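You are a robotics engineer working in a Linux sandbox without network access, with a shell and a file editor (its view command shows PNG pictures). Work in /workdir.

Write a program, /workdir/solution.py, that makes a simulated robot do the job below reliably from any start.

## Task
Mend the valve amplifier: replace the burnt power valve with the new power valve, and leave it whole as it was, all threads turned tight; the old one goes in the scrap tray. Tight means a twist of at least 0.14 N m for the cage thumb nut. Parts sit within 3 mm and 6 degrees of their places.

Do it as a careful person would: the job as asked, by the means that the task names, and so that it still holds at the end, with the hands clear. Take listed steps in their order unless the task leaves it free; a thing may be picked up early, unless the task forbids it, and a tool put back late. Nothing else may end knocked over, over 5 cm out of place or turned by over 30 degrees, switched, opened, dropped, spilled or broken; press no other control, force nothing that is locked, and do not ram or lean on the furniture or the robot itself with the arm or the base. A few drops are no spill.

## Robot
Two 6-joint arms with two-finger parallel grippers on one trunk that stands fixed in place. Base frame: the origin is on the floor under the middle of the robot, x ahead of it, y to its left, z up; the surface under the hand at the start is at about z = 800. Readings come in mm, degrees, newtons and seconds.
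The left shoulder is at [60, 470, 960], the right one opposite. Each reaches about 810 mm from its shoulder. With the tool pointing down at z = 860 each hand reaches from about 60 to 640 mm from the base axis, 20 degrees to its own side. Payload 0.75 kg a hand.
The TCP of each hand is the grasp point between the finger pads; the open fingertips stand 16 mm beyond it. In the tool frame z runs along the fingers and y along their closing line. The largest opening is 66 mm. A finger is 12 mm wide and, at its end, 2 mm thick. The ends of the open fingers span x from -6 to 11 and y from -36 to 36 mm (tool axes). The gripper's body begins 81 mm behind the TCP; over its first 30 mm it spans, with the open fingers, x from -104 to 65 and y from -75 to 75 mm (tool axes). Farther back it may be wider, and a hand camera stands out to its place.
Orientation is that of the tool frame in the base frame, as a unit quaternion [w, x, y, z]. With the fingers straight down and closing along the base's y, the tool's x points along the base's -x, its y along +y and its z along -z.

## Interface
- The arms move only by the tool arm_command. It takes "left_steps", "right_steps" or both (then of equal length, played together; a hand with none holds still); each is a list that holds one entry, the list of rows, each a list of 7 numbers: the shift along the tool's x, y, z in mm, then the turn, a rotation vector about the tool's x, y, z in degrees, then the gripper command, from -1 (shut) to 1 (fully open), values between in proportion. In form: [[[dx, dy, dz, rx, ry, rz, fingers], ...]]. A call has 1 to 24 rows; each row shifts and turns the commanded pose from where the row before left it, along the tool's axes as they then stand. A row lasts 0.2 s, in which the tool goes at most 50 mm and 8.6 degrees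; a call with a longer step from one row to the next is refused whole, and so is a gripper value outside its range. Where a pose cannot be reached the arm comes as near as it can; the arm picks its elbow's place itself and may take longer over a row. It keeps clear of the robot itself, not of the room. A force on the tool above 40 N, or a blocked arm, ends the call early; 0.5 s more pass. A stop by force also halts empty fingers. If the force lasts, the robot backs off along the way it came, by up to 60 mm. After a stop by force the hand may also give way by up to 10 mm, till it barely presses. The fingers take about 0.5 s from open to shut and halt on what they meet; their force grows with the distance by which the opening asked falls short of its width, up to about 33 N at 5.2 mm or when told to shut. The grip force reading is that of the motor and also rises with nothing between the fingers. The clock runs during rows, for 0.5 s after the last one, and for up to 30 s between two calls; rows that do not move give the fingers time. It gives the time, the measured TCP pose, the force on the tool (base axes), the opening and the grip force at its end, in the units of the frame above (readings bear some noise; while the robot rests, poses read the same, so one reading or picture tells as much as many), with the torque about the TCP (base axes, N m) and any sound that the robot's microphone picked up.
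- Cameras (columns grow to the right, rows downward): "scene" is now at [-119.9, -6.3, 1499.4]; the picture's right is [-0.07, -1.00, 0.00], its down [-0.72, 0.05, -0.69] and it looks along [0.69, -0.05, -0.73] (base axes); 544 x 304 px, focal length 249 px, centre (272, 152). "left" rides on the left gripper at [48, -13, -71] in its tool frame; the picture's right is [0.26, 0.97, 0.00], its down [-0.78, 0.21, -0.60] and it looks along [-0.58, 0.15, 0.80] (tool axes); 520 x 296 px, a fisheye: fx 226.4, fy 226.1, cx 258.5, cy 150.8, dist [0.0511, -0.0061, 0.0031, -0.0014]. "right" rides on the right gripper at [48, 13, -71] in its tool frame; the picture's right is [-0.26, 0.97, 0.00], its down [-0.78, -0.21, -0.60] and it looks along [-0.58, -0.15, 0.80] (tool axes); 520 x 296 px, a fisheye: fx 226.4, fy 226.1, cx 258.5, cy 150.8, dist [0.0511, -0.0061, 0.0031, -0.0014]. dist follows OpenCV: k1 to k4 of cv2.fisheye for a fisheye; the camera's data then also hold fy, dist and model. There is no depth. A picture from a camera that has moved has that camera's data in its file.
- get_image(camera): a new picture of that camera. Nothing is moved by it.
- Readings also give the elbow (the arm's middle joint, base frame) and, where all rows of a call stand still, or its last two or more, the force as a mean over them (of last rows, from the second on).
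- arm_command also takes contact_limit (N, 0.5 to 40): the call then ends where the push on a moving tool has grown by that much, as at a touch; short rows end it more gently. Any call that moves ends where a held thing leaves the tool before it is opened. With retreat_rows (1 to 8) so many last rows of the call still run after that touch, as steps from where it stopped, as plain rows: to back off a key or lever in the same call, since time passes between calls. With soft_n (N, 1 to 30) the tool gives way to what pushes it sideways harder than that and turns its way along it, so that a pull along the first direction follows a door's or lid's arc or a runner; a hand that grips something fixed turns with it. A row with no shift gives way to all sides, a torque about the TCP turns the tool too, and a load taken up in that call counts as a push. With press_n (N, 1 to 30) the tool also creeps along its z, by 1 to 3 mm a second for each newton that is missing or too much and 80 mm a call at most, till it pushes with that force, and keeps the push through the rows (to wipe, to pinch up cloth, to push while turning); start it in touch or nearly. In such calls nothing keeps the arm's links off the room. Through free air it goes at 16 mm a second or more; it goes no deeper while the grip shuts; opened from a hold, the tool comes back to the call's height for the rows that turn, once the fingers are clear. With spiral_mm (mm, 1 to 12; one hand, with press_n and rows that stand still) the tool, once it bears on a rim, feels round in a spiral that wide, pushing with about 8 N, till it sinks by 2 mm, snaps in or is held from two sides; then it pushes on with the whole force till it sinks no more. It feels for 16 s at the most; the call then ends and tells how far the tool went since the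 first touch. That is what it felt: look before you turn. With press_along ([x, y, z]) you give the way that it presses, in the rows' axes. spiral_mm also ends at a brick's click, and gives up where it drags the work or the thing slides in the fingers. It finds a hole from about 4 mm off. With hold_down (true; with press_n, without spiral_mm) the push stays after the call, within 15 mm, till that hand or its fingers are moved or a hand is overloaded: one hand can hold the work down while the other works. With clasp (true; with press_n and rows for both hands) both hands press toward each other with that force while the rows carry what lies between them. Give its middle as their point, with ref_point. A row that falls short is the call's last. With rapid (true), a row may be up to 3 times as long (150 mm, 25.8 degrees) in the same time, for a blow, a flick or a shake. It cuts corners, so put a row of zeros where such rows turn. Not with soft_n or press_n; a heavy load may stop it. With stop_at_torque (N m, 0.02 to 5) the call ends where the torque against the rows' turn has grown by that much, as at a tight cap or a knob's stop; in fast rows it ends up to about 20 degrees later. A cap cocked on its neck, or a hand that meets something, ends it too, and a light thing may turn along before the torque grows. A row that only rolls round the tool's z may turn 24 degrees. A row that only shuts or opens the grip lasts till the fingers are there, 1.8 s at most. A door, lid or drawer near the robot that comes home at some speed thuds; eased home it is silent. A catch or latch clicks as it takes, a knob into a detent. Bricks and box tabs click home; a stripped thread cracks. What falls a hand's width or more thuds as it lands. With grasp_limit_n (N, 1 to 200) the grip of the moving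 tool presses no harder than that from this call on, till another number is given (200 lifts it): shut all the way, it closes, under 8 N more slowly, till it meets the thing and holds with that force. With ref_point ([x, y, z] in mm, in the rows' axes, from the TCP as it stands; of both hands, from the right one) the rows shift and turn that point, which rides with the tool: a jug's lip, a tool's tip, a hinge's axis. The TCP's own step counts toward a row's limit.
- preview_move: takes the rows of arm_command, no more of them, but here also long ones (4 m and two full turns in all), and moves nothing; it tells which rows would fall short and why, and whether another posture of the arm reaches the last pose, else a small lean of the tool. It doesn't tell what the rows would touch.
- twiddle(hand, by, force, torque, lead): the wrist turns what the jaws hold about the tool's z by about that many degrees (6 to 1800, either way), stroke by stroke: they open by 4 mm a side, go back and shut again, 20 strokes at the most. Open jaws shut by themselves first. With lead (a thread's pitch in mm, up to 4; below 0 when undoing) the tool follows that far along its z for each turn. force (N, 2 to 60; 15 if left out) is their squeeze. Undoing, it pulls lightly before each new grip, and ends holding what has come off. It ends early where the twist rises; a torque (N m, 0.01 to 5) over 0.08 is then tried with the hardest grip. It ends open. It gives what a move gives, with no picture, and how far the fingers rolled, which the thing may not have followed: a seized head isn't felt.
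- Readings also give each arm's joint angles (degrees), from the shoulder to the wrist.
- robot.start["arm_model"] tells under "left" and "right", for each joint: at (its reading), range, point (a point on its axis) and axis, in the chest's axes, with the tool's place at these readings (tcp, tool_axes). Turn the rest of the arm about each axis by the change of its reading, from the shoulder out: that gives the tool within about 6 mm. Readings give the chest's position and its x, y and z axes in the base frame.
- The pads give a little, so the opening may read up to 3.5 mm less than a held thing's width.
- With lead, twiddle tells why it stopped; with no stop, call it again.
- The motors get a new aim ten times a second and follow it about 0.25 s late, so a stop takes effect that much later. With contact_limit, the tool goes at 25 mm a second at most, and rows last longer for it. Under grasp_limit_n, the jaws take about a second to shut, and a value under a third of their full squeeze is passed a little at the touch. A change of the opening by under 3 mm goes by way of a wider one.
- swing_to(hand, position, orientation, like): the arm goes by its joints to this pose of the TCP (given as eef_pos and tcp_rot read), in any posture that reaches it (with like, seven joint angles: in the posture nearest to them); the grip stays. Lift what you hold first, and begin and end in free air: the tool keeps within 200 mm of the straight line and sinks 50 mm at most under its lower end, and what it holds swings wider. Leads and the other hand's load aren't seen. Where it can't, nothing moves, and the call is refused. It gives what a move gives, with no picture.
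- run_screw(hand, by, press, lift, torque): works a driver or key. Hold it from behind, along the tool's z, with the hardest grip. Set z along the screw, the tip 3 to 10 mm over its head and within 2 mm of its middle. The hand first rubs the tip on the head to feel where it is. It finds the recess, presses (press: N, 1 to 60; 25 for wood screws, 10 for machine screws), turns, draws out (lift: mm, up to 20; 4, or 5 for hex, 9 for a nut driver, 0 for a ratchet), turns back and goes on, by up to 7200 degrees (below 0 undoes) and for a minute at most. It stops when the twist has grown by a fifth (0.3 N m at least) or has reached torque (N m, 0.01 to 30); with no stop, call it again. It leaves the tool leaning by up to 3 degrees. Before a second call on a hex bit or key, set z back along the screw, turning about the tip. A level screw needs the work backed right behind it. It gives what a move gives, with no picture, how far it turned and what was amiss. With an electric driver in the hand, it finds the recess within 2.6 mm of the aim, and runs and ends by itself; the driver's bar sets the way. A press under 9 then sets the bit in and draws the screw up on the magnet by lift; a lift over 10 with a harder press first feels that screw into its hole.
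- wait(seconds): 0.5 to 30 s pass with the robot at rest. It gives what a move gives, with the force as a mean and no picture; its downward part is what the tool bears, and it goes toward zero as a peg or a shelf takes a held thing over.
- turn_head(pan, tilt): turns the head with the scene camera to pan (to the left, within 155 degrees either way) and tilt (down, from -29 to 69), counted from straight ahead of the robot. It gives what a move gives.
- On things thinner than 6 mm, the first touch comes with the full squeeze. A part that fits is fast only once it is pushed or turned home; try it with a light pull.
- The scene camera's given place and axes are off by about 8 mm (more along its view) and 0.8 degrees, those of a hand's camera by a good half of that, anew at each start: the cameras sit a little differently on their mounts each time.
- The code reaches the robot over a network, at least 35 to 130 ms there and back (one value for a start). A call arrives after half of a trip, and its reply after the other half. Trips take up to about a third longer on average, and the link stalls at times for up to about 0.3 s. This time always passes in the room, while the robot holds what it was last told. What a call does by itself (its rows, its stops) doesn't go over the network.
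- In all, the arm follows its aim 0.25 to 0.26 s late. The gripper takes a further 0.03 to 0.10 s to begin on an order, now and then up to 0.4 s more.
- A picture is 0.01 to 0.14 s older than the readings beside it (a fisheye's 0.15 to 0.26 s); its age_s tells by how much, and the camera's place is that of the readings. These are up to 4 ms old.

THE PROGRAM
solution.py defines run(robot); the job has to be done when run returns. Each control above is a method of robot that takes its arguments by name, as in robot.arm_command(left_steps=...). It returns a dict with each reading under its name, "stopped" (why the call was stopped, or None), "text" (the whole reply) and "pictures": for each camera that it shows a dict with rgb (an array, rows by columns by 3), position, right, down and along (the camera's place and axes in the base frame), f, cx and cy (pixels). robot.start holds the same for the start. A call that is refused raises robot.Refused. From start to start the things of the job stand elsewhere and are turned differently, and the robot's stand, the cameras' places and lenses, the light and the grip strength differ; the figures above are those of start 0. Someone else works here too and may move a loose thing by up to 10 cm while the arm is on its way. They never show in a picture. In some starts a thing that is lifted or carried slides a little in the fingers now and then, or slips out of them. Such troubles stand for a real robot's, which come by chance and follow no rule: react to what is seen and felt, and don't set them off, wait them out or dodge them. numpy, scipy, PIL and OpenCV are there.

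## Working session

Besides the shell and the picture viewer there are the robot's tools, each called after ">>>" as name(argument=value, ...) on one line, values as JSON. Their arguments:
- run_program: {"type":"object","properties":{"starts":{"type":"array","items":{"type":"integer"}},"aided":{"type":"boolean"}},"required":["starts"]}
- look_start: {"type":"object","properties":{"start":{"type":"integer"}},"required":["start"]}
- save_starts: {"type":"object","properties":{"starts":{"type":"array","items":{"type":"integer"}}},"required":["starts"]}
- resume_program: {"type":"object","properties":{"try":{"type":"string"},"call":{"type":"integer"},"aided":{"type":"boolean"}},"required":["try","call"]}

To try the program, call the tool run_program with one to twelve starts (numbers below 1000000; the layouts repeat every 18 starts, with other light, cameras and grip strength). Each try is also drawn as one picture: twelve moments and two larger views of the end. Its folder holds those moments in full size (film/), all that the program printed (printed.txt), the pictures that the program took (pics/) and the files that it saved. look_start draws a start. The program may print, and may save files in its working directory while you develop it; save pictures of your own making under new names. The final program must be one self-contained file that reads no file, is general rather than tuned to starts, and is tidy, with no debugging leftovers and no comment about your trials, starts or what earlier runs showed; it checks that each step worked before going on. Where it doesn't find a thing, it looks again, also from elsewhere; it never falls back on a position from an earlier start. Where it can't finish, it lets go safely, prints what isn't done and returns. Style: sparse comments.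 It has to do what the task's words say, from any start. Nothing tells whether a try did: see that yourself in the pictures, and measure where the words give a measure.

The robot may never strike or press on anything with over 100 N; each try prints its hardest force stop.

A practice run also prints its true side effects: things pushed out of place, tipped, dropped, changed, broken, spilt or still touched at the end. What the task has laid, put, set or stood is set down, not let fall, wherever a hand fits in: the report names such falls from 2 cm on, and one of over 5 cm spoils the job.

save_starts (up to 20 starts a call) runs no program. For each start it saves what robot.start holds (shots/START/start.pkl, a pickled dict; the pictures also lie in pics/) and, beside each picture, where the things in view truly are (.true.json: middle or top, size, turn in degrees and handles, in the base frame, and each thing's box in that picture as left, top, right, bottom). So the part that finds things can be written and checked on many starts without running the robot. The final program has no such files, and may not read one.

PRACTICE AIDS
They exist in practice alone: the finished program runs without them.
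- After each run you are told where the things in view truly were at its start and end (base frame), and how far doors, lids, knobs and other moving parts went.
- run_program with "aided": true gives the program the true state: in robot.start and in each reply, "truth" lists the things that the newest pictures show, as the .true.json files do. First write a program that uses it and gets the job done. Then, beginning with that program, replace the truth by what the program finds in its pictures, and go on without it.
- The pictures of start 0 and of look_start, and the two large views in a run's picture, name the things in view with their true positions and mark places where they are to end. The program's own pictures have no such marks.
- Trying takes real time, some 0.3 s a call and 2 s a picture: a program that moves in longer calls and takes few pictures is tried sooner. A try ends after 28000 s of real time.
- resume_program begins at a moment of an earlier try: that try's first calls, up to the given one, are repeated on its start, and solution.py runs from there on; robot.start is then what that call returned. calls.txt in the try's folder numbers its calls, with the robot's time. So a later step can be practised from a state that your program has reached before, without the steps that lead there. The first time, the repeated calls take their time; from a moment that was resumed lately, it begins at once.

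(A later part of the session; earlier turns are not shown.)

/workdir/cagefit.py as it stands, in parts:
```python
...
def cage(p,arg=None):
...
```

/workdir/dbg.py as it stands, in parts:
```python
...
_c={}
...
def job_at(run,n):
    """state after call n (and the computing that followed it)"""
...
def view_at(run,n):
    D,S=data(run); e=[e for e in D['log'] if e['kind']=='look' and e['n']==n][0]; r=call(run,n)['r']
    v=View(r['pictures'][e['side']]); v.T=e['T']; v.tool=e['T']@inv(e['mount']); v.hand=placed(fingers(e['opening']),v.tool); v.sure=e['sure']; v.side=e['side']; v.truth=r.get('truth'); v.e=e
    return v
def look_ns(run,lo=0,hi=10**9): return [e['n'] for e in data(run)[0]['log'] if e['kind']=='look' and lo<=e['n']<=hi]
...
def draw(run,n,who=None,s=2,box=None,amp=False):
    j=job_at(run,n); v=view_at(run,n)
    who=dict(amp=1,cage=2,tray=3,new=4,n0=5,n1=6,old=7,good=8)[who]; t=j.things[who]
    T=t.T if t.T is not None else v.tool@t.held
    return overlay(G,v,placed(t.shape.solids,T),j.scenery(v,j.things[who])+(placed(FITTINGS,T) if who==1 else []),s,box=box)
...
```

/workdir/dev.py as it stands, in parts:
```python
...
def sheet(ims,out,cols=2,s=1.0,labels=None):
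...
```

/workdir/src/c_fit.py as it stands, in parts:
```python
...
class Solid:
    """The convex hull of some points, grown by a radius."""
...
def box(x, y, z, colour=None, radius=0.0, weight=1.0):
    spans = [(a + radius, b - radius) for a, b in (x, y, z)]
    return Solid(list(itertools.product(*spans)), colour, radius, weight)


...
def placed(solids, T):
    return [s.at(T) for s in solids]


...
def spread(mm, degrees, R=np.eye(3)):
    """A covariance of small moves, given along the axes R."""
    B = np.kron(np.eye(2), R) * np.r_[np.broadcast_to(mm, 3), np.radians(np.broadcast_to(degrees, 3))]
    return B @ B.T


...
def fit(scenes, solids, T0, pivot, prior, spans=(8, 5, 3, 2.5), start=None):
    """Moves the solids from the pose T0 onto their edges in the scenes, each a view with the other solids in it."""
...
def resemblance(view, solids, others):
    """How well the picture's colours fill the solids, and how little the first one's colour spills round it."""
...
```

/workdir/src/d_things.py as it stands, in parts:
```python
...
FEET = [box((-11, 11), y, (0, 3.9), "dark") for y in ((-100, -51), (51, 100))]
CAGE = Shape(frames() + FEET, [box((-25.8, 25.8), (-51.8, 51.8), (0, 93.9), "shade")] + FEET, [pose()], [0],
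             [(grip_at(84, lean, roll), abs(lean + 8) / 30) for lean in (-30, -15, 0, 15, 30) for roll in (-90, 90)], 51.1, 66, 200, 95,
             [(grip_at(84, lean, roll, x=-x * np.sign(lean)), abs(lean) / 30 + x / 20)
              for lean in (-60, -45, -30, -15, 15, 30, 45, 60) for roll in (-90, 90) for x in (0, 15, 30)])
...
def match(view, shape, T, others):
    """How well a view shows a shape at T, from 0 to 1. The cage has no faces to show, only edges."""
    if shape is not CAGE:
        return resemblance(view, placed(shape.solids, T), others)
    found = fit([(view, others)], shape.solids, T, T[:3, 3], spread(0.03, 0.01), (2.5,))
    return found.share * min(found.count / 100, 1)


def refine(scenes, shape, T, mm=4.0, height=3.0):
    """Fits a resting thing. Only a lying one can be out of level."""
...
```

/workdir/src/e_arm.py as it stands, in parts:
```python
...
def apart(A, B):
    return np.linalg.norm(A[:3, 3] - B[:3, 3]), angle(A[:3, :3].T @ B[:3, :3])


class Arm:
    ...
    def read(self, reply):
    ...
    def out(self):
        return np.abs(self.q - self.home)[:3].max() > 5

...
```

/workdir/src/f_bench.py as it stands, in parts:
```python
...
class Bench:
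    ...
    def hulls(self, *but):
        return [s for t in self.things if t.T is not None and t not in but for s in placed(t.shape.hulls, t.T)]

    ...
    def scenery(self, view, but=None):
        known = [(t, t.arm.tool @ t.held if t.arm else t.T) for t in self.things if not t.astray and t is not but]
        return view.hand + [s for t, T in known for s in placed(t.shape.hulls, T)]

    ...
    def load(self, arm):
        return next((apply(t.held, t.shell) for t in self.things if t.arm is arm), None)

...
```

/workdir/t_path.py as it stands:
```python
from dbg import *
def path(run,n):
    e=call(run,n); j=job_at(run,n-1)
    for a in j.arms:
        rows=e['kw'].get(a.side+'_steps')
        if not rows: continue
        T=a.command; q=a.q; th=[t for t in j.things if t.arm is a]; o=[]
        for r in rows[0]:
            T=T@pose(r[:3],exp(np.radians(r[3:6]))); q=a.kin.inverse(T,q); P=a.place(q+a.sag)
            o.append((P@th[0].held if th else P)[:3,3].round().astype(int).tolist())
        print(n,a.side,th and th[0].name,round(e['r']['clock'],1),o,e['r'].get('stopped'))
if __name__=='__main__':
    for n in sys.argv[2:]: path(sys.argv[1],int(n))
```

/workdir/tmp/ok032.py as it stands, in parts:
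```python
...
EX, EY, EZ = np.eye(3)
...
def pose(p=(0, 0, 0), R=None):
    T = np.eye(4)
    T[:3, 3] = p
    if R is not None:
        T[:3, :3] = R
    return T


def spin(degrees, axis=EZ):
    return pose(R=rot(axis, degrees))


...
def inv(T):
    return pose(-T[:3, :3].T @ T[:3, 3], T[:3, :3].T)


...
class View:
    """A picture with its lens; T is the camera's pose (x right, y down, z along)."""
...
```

View /workdir/tmp/a.png

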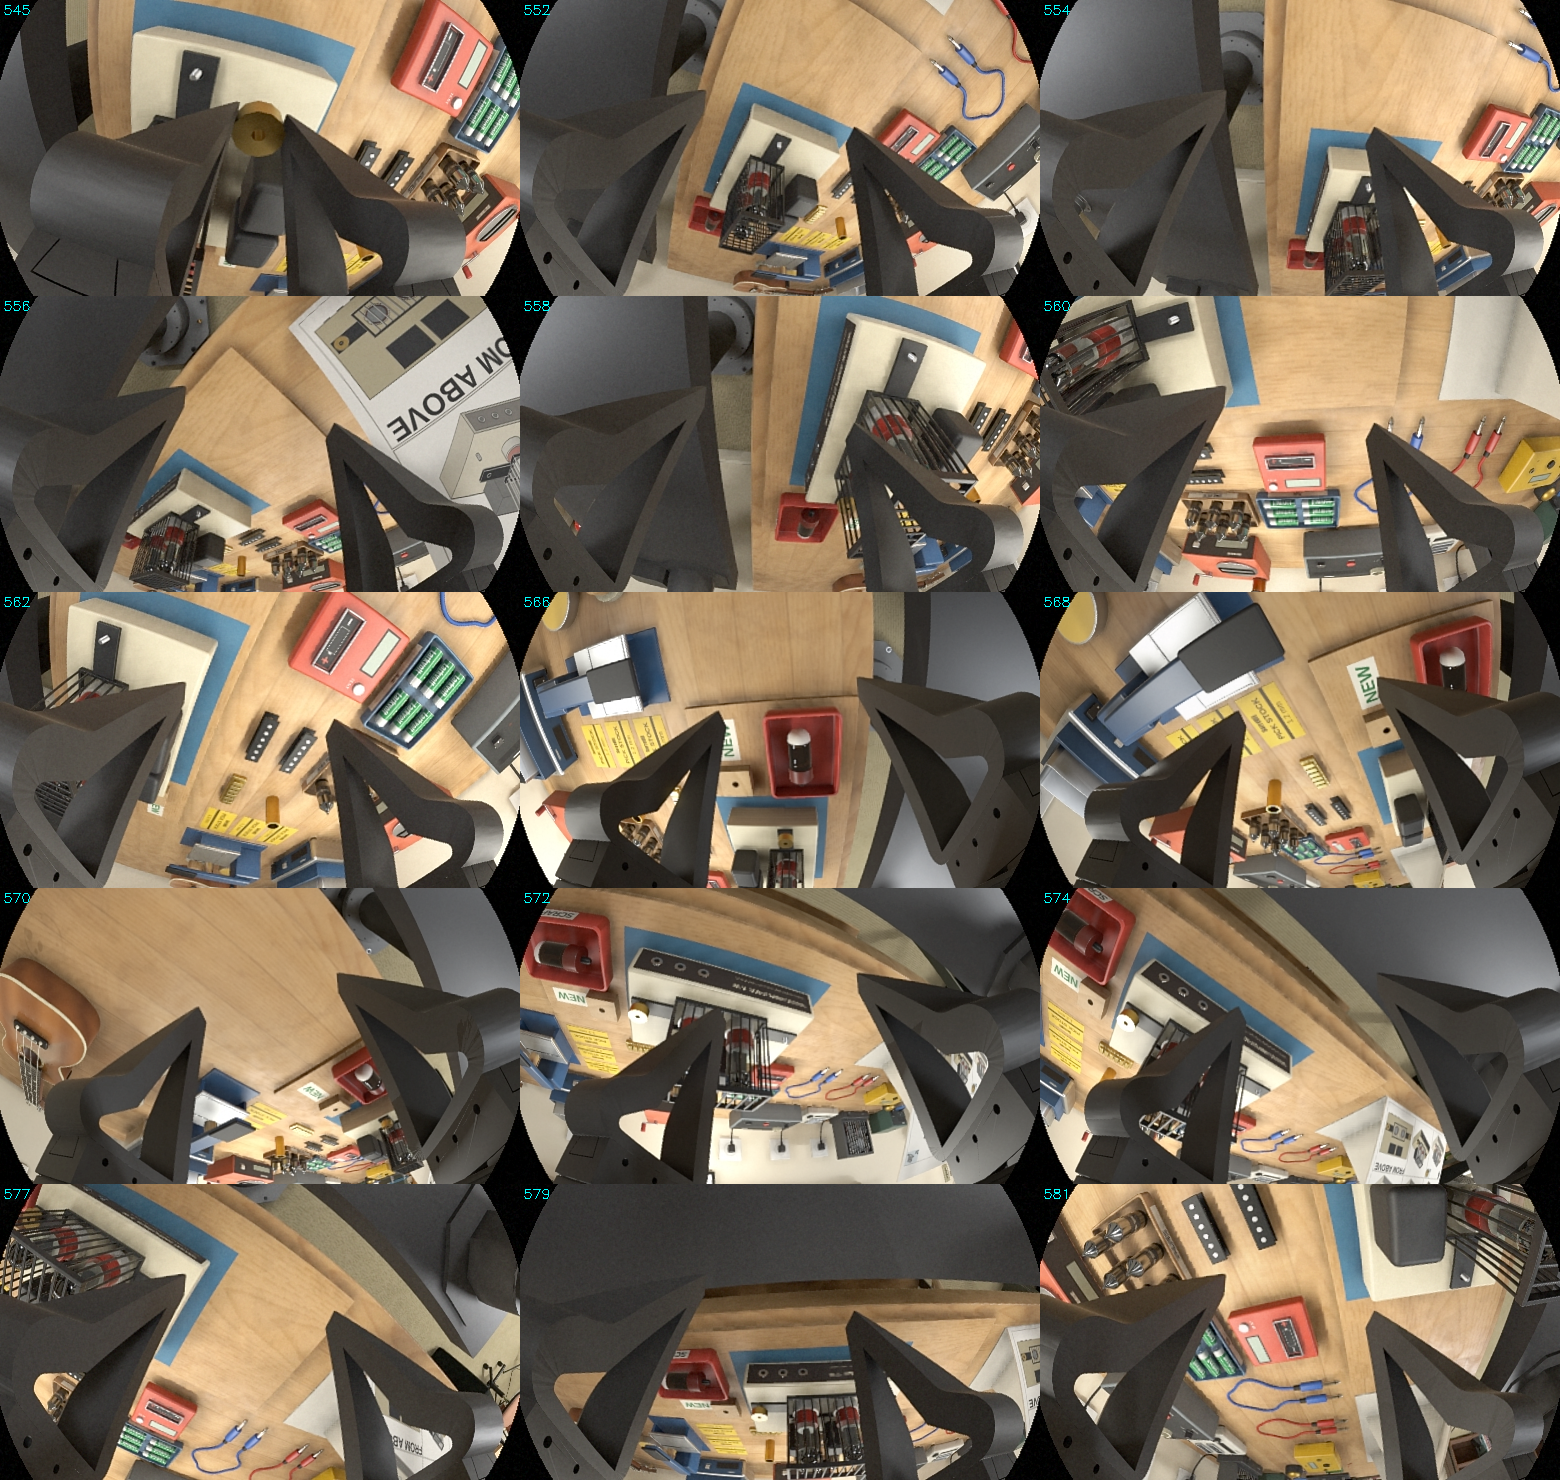

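```bash
cd /workdir && export OMP_NUM_THREADS=1; n(){ grep -v ' look ' runs/$1/notes.txt | sed 's/  */ /g' | cut -c1-170; }; n 045_start603 | grep -B4 -A8 STOPPED; python3 t_path.py 045_start603 522 523 525; echo; n 045_start559 | grep -B2 -A6 '!! ' | head -20;  echo; n 045_start629 | grep -v check_held | grep -B2 -A7 '!! ' | head -70
```

```text
 [510] plan(thumb nut amplifier) -> (left T[ 0. 0. 21.6]/[ 0. 180. 0.] T[ 32.2 87.92 852.7 ]/[ 0. 0. -89.2] 1.00) T=T[ 32.2 87.92 852.7 ]/[ 0. 0. -89.2]
 [514] check(thumb nut ) -> None T=T[ 32.59 88.1 852.7 ]/[ 0. 0. -89.3] fit 26 0.9 slid 0.9 [0.41 0. ]
 [518] check(thumb nut 1.50) -> None T=T[ 32.57 87.96 852.71]/[ 0. 0. -89.3] fit 32 0.82 slid 0.9 [0.41 0. ]
 [524] close(thumb nut left) -> None held=T[ 0.11 0. 20.81]/[ 0.1 -179.8 0.3] F [0.4 0.7 0.2] o 20.3
 [525] STOPPED stopped in row 7 (left hand): the held thing left the tool; the commanded pose is now the measured one
 [528] recover() -> None
== [528] t=1198 step 11 screw a thumb nut on tight
 [535] confirm(thumb nut) -> True T=T[ 32.22 88.64 852.7 ]/[-0. 0. -0.]
 [535] find(thumb nut) -> None T=T[ 32.22 88.64 852.7 ]/[-0. 0. -0.]
 [535] plan(thumb nut amplifier) -> (left T[ 0. 0. 21.6]/[ 0. 180. 0.] T[ 32.22 88.64 852.7 ]/[ -0. -0. -105.] 1.00) T=T[ 32.22 88.64 852.7 ]/[-0. 0. -0.]
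 [538] check(thumb nut ) -> None T=T[ 32.37 88.67 852.7 ]/[ -0. 0. -105.] fit 26 0.9 slid 0.93 [0.2 0. ]
 [541] check(thumb nut 1.50) -> None T=T[ 32.55 88.63 852.72]/[ -0. 0. -105.] fit 35 0.92 slid 0.89 [0.15 0. ]
 [544] close(thumb nut left) -> None held=T[-0.51 -0. 22.89]/[ -0.1 180. 0.4] F [0.5 0. 0.7] o 20.8
522 left [] 1188.8 [[34, 89, 883], [34, 89, 883], [34, 89, 883], [33, 88, 874]] None
523 left [] 1190.2 [[30, 90, 864], [30, 90, 864], [30, 90, 864], [33, 88, 874]] None
525 left thumb nut 1193.6 [[35, 86, 864], [35, 86, 866], [35, 86, 869], [35, 86, 872], [35, 86, 874], [35, 86, 875], [35, 86, 875]] stopped in row 7 (left hand): the held thing left the tool; the commanded pose is now the measured one

== [342] t=836 step 9 put the cage back
 [342] plan(cage amplifier) -> (left T[ 0. -3.3 84. ]/[127.3 127.3 0. ] T[ 4.74 180.08 808.38]/[-0. 0. 90.] 1.00) T=T[ 4.74 180.08 808.38]/[-0. 0. 90.]
 [345] check !! Trouble('the cage is not where it was')
 [347] recover() -> None
== [347] t=847 step 9 put the cage back
 [353] confirm(cage) -> True T=T[ 13.31 209.5 808.31]/[-0. 0. 92.7]
 [353] find(cage) -> None T=T[ 13.31 209.5 808.31]/[-0. 0. 92.7]
 [353] plan(cage amplifier) -> (left T[ 0. 2.86 82.35]/[ 110.4 -110.4 29.6] T[ 13.31 209.5 808.31]/[-0. 0. 92.7] 1.00) T=T[ 13.31 209.5 808.31]/[-0. 0. 92.7]
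 [356] check(cage ) -> None T=T[ 12.91 209.35 808.45]/[ 0. -0. 92.7] fit 335 0.78 slid 0.78 [0.16 0.08]

 [371] goes_in(cage 9.20) -> True held=T[ 0.12 -2.89 83.25]/[-119.2 -119.4 -15.4]
 [372] put(cage amplifier 9.20) -> right T=T[ 0.4 0.56 852.7 ]/[ 0. 0. -0.2]
 [374] check !! Trouble('the cage is not where it was')
 [376] recover() -> None
== [376] t=925 step 9 put the cage back
 [383] confirm(cage) -> False T=T[ 0.6 0.49 852.7 ]/[ 0. 0. -0.1]
 [441] confirm(cage) -> True T=T[ 1.62 0.58 851.6 ]/[-0. 0. -0.6]
 [441] find(cage) -> None T=T[ 1.62 0.58 851.6 ]/[-0. 0. -0.6]
 [441] plan(cage amplifier) -> (right T[ 0. -3.19 83.15]/[-119.3 -119.3 -15.7] T[ 1.62 0.58 851.6 ]/[-0. 0. -0.6] 1.00) T=T[ 1.62 0.58 851.6 ]/[-0. 0. -0.6]
 [446] check(cage ) -> None T=T[ 0.47 0.54 851.7 ]/[-0. -0. -0.5] fit 151 0.41 slid 0.4 [0.36 0.05]
 [452] check !! Trouble('the cage is not where it was')
 [454] recover() -> None
== [454] t=1195 step 9 put the cage back
 [461] confirm(cage) -> False T=T[ 0.48 0.57 851.7 ]/[-0. -0. -0.5]
 [519] confirm(cage) -> True T=T[ 0.9 0.43 852.25]/[ 0. -0. -0.6]
 [519] find(cage) -> None T=T[ 0.9 0.43 852.25]/[ 0. -0. -0.6]
 [519] plan(cage amplifier) -> (left T[ 0. 3.19 83.15]/[ 119.3 -119.3 15.7] T[ 0.9 0.43 852.25]/[ 0. -0. -0.6] 1.00) T=T[ 0.9 0.43 852.25]/[ 0. -0. -0.6]
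 [522] check(cage ) -> None T=T[ 0.79 1.09 852.3 ]/[-0. -0. -0.5] fit 162 0.53 slid 0.52 [0.59 0.02]
```

```bash
cd /workdir && export OMP_NUM_THREADS=1; grep -h 'check(cage' runs/04[5]*/notes.txt runs/03[12]*/notes.txt | awk '/85[12]\.[0-9]* *\]/' | grep -o 'fit.*slid [0-9.]*' | awk '{printf "%s/%s ",$2,$3}'; echo; cat > t.py <<'E'
from dbg import *
ims=[draw('045_start629',n,'cage',1.5) for n in (374,446,452,381)]
sheet(ims,'a.png',2)
E
python3 t.py; grep -v ' look ' runs/045_start629/notes.txt | sed 's/  */ /g' | cut -c1-170 | awk '/\[522\]/,/step 10/'
```

```text
144/0.5 166/0.49 140/0.53 146/0.49 168/0.52 162/0.44 107/0.39 144/0.43 97/0.36 120/0.53 163/0.5 143/0.51 156/0.43 203/0.49 151/0.41 162/0.53 224/0.52 139/0.5 152/0.44 199/0.47 141/0.44 131/0.46 166/0.53 134/0.5 135/0.48 159/0.47 138/0.49 150/0.4 167/0.39 164/0.51 174/0.56 253/0.55 183/0.5 138/0.51 159/0.5 133/0.5 133/0.44 163/0.5 141/0.46 188/0.6 254/0.55 176/0.49 188/0.6 258/0.55 181/0.59 167/0.51 201/0.44 164/0.44 172/0.48 225/0.53 162/0.5 127/0.45 144/0.48 94/0.39 192/0.51 261/0.54 191/0.5 200/0.54 253/0.53 163/0.45 165/0.45 211/0.49 176/0.49 182/0.5 226/0.51 169/0.46 174/0.49 241/0.56 168/0.47 161/0.54 225/0.53 167/0.56 136/0.46 157/0.51 
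 [522] check(cage ) -> None T=T[ 0.79 1.09 852.3 ]/[-0. -0. -0.5] fit 162 0.53 slid 0.52 [0.59 0.02]
 [527] check(cage 1.50) -> None T=T[ 0.94 1.44 852.45]/[-0. -0. -0.6] fit 224 0.52 slid 0.51 [0.17 0.06]
 [533] close(cage left) -> None held=T[-0.01 2.72 84.19]/[ 119.4 -119. 15.6] F [-0.9 0.5 -0.6] o 51.1
 [536] check_held(cage) -> held=T[ 0.08 2.72 83.97]/[ 119.4 -119.1 15.7] F [-0.4 0.5 -1.4] o 51.1 fit 265 0.55 slid 0.55 [0.25 0.2 ]
 [538] check_held(cage) -> held=T[ 0.07 2.71 83.86]/[ 119.5 -119.2 15.8] F [ 2. -2.2 -0.7] o 51.1 fit 241 0.5 slid 0.54 [0.22 0.2 ]
 [542] check_held(cage) -> held=T[ 0.03 2.72 83.84]/[ 119.5 -119.3 15.8] F [ 0.1 1. -2. ] o 51.1 fit 249 0.58 slid 0.58 [0.18 0.17]
 [559] lower(cage 13.20) -> 0.04 held=T[ 0.03 2.72 83.84]/[ 119.5 -119.3 15.8] F [1.1 1.3 7.2] o 51.1
 [559] goes_in(cage 9.20) -> True held=T[ 0.03 2.72 83.84]/[ 119.5 -119.3 15.8]
 [560] put(cage amplifier 9.20) -> left T=T[ 0.74 0.31 852.7 ]/[ 0. 0. -0.1]
 [562] check(cage ) -> None T=T[ 1.18 0.32 852.67]/[-0. 0. -0.1] fit 139 0.5 slid 0.51 [0.05 0.02]
== [562] t=1520 step 10 screw a thumb nut on tightTraceback (most recent call last):
  File "/workdir/t.py", line 2, in <module>
    ims=[draw('045_start629',n,'cage',1.5) for n in (374,446,452,381)]
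         ~~~~^^^^^^^^^^^^^^^^^^^^^^^^^^^^^
  File "/workdir/dbg.py", line 31, in draw
    j=job_at(run,n); v=view_at(run,n)
                       ~~~~~~~^^^^^^^
  File "/workdir/dbg.py", line 23, in view_at
    D,S=data(run); e=[e for e in D['log'] if e['kind']=='look' and e['n']==n][0]; r=call(run,n)['r']
                     ~~~~~~~~~~~~~~~~~~~~~~~~~~~~~~~~~~~~~~~~~~~~~~~~~~~~~~~~^^^
IndexError: list index out of range
```

View /workdir/tmp/a.png

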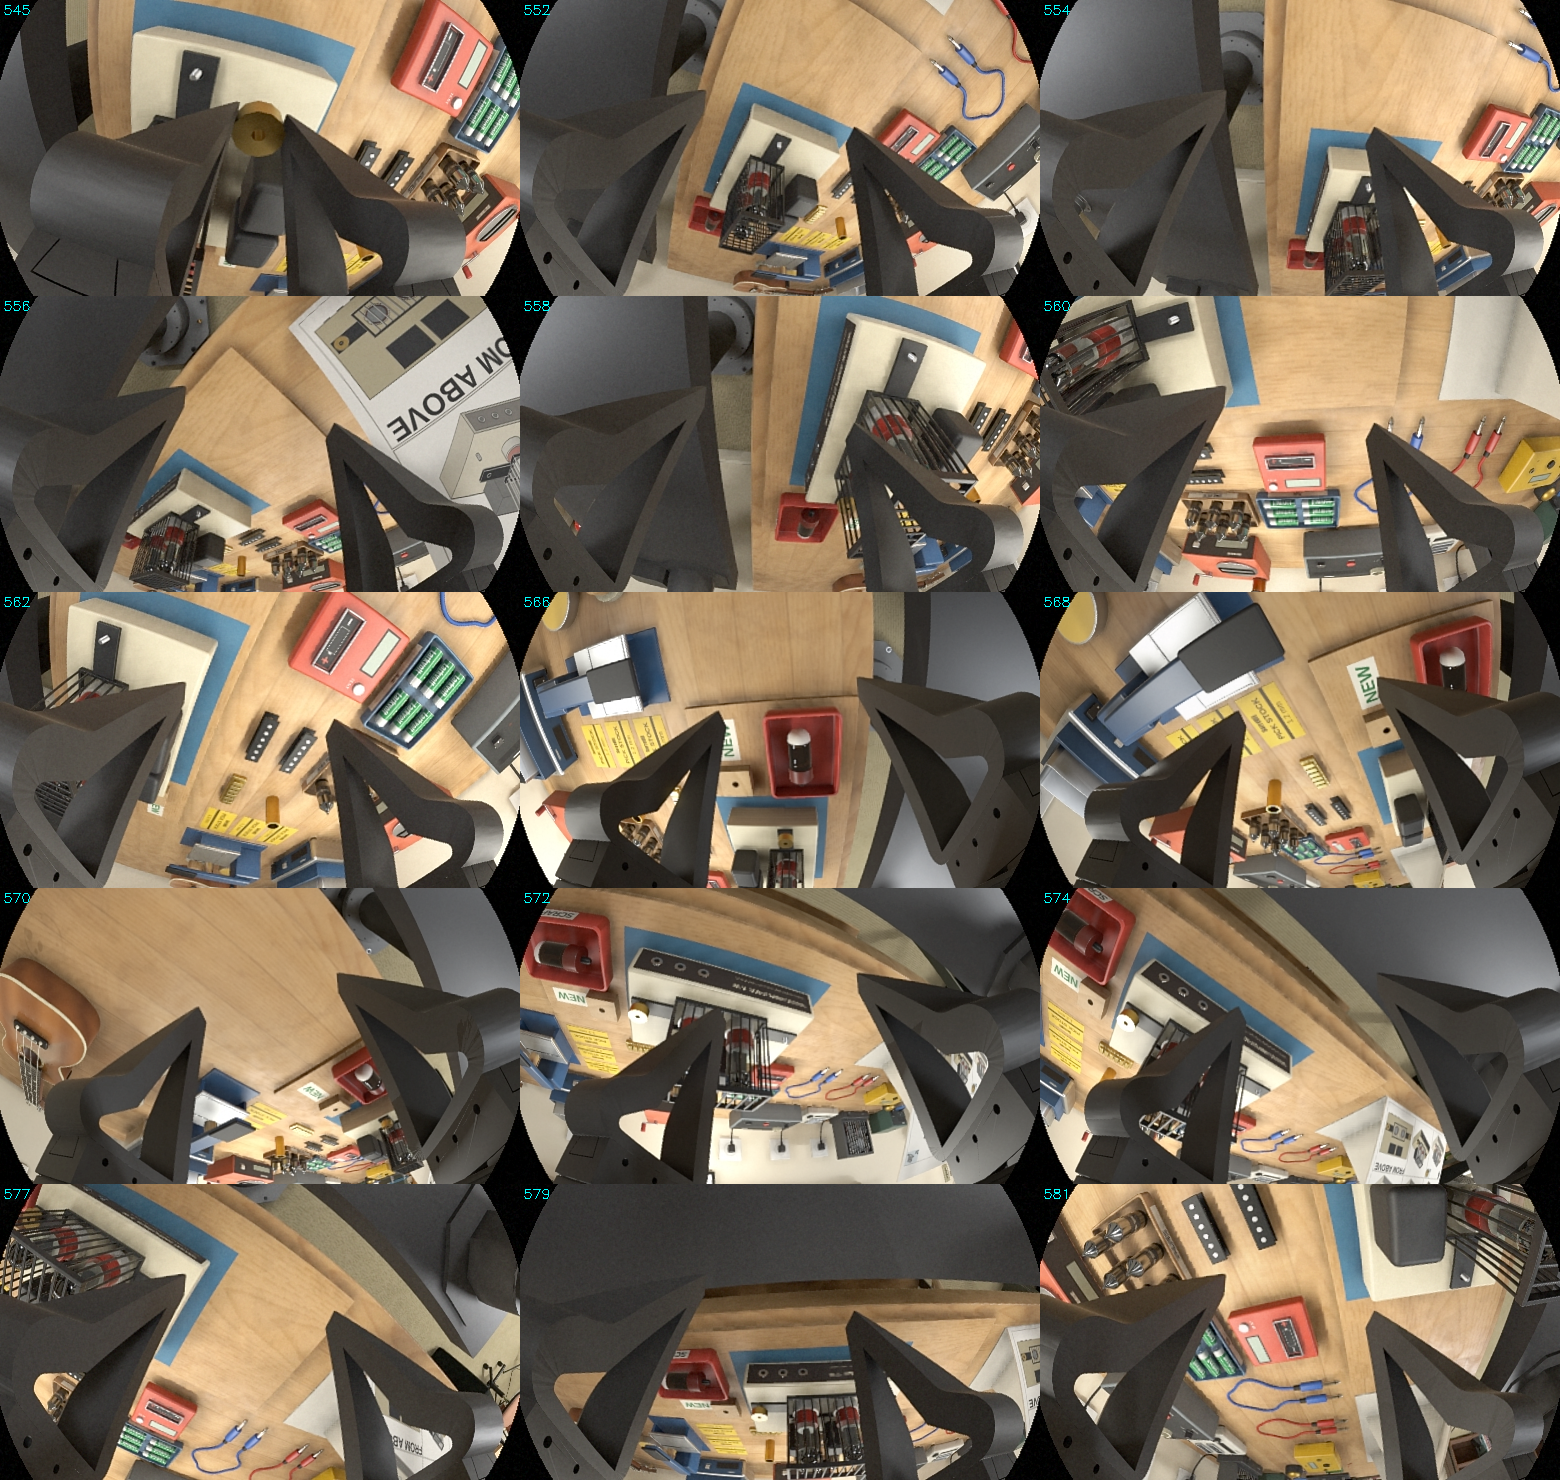

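```bash
cd /workdir && export OMP_NUM_THREADS=1; cat > t.py <<'E'
from dbg import *
run='045_start629'; print(look_ns(run,372,385))
ims=[draw(run,n,'cage',1.3) for n in (374,452,look_ns(run,380,383)[0],383)]
sheet(ims,'a.png',2)
E
python3 t.py
```

```text
[374, 378, 380, 383, 385]
```

View /workdir/tmp/a.png

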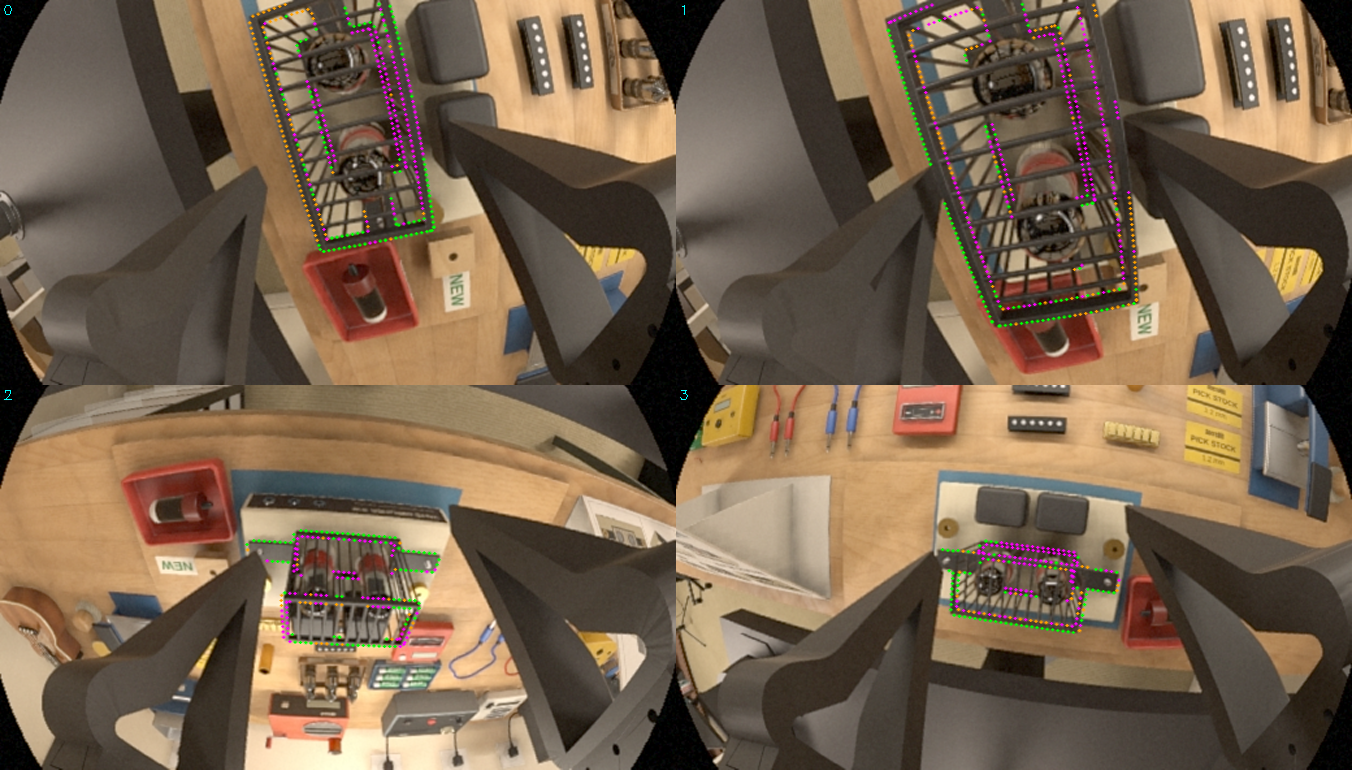

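```bash
cd /workdir && export OMP_NUM_THREADS=1; cat > t_cage3.py <<'E'
from dbg import *
import glob,re,dbg
rng=np.random.default_rng(0); out=[]
for run in sorted(glob.glob('runs/045_*'))+sorted(glob.glob('runs/032_*')):
    L=open(run+'/notes.txt').read(); run=run[5:]
    ns=[int(n) for n in re.findall(r'\[(\d+)\] check\(cage',L)]
    if '629' in run: ns+=[374,452,378,380,383,385,456,459,461]
    for n in ns:
        if n not in look_ns(run): continue
        j=job_at(run,n); v=view_at(run,n); o=j.scenery(v,j.cage); T=j.cage.T
        out.append((run,n,v,o,T))
    dbg._c.clear()
for x in out: x[2].truth=None
pickle.dump([(r,n,{k:getattr(v,k) for k in ('f','c','dist','T','size','cast')},v.rgb.astype(np.uint8),[vars(s) for s in o],T) for r,n,v,o,T in out],open('tmp/cageviews.pkl','wb')); print(len(out))
E
python3 t_cage3.py; cat > t_cage4.py <<'E'
from dbg import *
def loadv():
    for r,n,d,rgb,o,T in pickle.load(open('tmp/cageviews.pkl','rb')):
        v=View(dict(rgb=rgb,f=1,cx=0,cy=0,right=EX,down=EY,along=EZ,position=(0,0,0))); vars(v).update(d); O=[]
        for x in o: s=Solid.__new__(Solid); vars(s).update(x); O.append(s)
        yield r,n,v,O,T
def sh(v,o,S,T): f=fit([(v,o)],S,T,T[:3,3],spread(0.03,0.01),(2.5,)); return f.share,f.count
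if __name__=='__main__':
  rng=np.random.default_rng(0); R=[]
  OUT=[box((-26,26),(-52,52),(0,93.9),'dark')]+FEET
  for r,n,v,o,T in loadv():
    a=rng.uniform(0,6.3); W=pose(rng.uniform(6,40)*np.array((np.cos(a),np.sin(a),0)))@T@spin(rng.uniform(-8,8)); W=refine([(v,o)],CAGE,W,2).T
    far=apart(W,T)[0]>4
    R.append([T[2,3]>850,far]+[x for P in (T,W) for S in (CAGE.solids,CAGE.hulls,OUT) for x in sh(v,o,S,P)])
  R=np.array(R)
  for k,name in enumerate(('solids','hulls','out')):
    for lab,m,c in (('home',R[:,0]==1,2),('parked',R[:,0]==0,2),('wrong',R[:,1]==1,8)):
        print(name,lab,m.sum(),np.percentile(R[m,c+2*k],[0,5,50,90,100]),np.percentile(R[m,c+2*k+1],[0,5,50,90,100]))
E
python3 t_cage4.py
```

```text
139
solids home 73 [0.31 0.37 0.49 0.54 0.57] [ 64.   90.6 159.  221.8 259. ]
solids parked 66 [0.52 0.57 0.68 0.72 0.79] [225.  238.  272.  348.5 409. ]
solids wrong 137 [0.02 0.04 0.11 0.22 0.62] [  7.   11.8  31.   66.  310. ]
hulls home 73 [0.28 0.57 0.71 0.81 0.89] [ 33.   59.8  86.  114.8 129. ]
hulls parked 66 [0.43 0.61 0.93 0.99 1.  ] [ 62.   85.  114.  134.5 162. ]
hulls wrong 137 [0.   0.02 0.1  0.4  0.8 ] [  0.    2.   11.   40.4 108. ]
out home 73 [0.36 0.66 0.86 0.98 0.99] [ 42.   55.8  96.  117.  133. ]
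out parked 66 [0.55 0.63 0.98 1.   1.  ] [ 67.   83.5 115.  134.  161. ]
out wrong 137 [0.   0.02 0.11 0.41 0.87] [  0.    2.   11.   39.4 108. ]
```

```bash
cd /workdir && export OMP_NUM_THREADS=1; python3 - <<'E'
p='src/d_things.py'; s=open(p).read()
s=s.replace('''    """How well a view shows a shape at T, from 0 to 1. The cage has no faces to show, only edges."""
    if shape is not CAGE:
        return resemblance(view, placed(shape.solids, T), others)
    found = fit([(view, others)], shape.solids, T, T[:3, 3], spread(0.03, 0.01), (2.5,))
    return found.share * min(found.count / 100, 1)
''','''    """How well a view shows a shape at T, from 0 to 1. The cage has no faces to show, only its frames and its outline."""
    if shape is not CAGE:
        return resemblance(view, placed(shape.solids, T), others)
    bars, outline = (fit([(view, others)], solids, T, T[:3, 3], spread(0.03, 0.01), (2.5,))
                     for solids in (CAGE.solids, [Solid(CAGE.hulls[0].points, "dark")] + FEET))
    return (bars.share + outline.share) / 2 * min(bars.count / 80, 1)
''')
open(p,'w').write(s)
E
cat > t.py <<'E'
from t_cage4 import *
rng=np.random.default_rng(0); A=[];B=[]
for r,n,v,o,T in loadv():
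    m=match(v,CAGE,T,o); A.append(m)
    if m<0.55: print(r,n,round(m,2),round(match(v,CAGE,refine([(v,o)],CAGE,T,1,.4).T,o),2))
    for k in range(2):
        a=rng.uniform(0,6.3); W=pose(rng.uniform(6,40)*np.array((np.cos(a),np.sin(a),0)))@T@spin(rng.uniform(-8,8)); W=refine([(v,o)],CAGE,W,2).T
        if apart(W,T)[0]>4:
            B.append(match(v,CAGE,W,o))
            if B[-1]>.47: print('   wrong',r,n,round(B[-1],2),round(m,2),(inv(T)@W)[:3,3])
print(np.percentile(A,[0,5,50,100]),np.percentile(B,[50,90,95,100]))
E
python3 t.py
```

```text
045_start559 393 0.52 0.53
   wrong 045_start579 283 0.62 0.82 [-0.02 -9.83  0.01]
045_start579 357 0.52 0.54
   wrong 045_start629 260 0.64 0.85 [-0.01 -9.86  0.03]
   wrong 045_start629 336 0.55 0.84 [ 0.09 38.92  0.02]
   wrong 045_start629 340 0.49 0.79 [ -0.12 -15.86   0.02]
045_start629 374 0.32 0.35
045_start629 452 0.45 0.47
045_start629 380 0.54 0.62
045_start629 383 0.48 0.56
045_start629 385 0.44 0.61
045_start629 461 0.54 0.54
   wrong 045_start656 403 0.51 0.86 [-0.12 30.9   0.07]
   wrong 045_start656 427 0.67 0.75 [ 0.61 36.17  0.02]
045_start698 243 0.55 0.58
045_start698 249 0.52 0.52
   wrong 045_start698 339 0.56 0.82 [  0.08 -15.21   0.03]
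   wrong 045_start706 286 0.6 0.85 [ 0.   22.6   0.01]
   wrong 045_start706 364 0.63 0.86 [ 0.1  14.84  0.02]
   wrong 045_start720 282 0.64 0.82 [ 0.02 35.26  0.04]
   wrong 032_start262 347 0.64 0.84 [0.18 8.75 0.  ]
   wrong 032_start301 259 0.5 0.7 [ -0.01 -10.86  -0.04]
   wrong 032_start301 375 0.51 0.81 [ -0.03 -18.42  -0.01]
   wrong 032_start301 379 0.56 0.83 [ 0.18 -7.91 -0.02]
   wrong 032_start301 379 0.71 0.83 [ 0.17 10.98 -0.02]
   wrong 032_start320 256 0.48 0.68 [ 0.11 31.2  -0.03]
   wrong 032_start358 276 0.5 0.7 [ 0.05 31.16 -0.  ]
   wrong 032_start358 293 0.72 0.84 [ 0.02 20.83  0.03]
   wrong 032_start377 267 0.48 0.69 [ 0.03 18.28 -0.02]
   wrong 032_start390 270 0.59 0.75 [ 0.02 31.34  0.01]
[0.32 0.54 0.73 0.89] [0.04 0.26 0.51 0.72]
```

```bash
cd /workdir; ls; wc -l src/*.py; cat build.sh
```

```text
__pycache__
ampfit.py
ampfit2.py
amptest.py
boardtest.py
build.sh
bundle.py
bundle0.py
bundle2.py
bundle3.py
bundle4.py
cagefit.py
dbg.py
dettest.py
dev.py
fingerfit.py
fingerfit2.py
kin.py
lag.py
lag2.py
mont.py
motion.py
old
pics
plantest.py
replay.py
runs
shapefit.py
shapefit2.py
shots
solution.py
src
start0
t.py
t_12.py
t_12b.py
t_12c.py
t_12d.py
t_12e.py
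t_12f.py
t_12g.py
t_cage.py
t_cage2.py
t_cage3.py
t_cage4.py
t_cast.py
t_check.py
t_force.py
t_hand.py
t_hand2.py
t_leaf.py
t_leaf2.py
t_mc.py
t_mc2.py
t_mosaic.py
t_path.py
t_plate.py
t_punch.py
t_punch2.py
t_punch3.py
t_slides.py
t_tray.py
tmp
tr2.py
tr3.py
trueread.py
up.py
   131 src/a_base.py
    52 src/b_cam.py
   277 src/c_fit.py
   171 src/d_things.py
   172 src/e_arm.py
   258 src/f_bench.py
   204 src/g_hands.py
   284 src/h_job.py
    40 src/x_arm0.py
    20 src/x_common.py
    26 src/x_exp1.py
    12 src/x_exp10.py
    26 src/x_exp11.py
    33 src/x_exp12.py
    19 src/x_exp13.py
    24 src/x_exp14.py
     6 src/x_exp15.py
    15 src/x_exp16.py
    53 src/x_exp2.py
    29 src/x_exp3.py
    36 src/x_exp4.py
    26 src/x_exp5.py
    45 src/x_exp6.py
    43 src/x_exp7.py
    29 src/x_exp8.py
    12 src/x_exp9.py
    20 src/x_fault.py
   117 src/x_log.py
    30 src/x_old_things.py
    13 src/x_peck.py
    27 src/x_survey.py
    24 src/x_survey2.py
     6 src/x_trace.py
  2280 total
#!/bin/sh
# usage: build.sh parts...
cd /workdir/src; cat a_base.py b_cam.py c_fit.py d_things.py e_arm.py $(for p in "$@"; do echo $p.py; done) > ../solution.py; cd ..; python3 -m py_compile solution.py
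```

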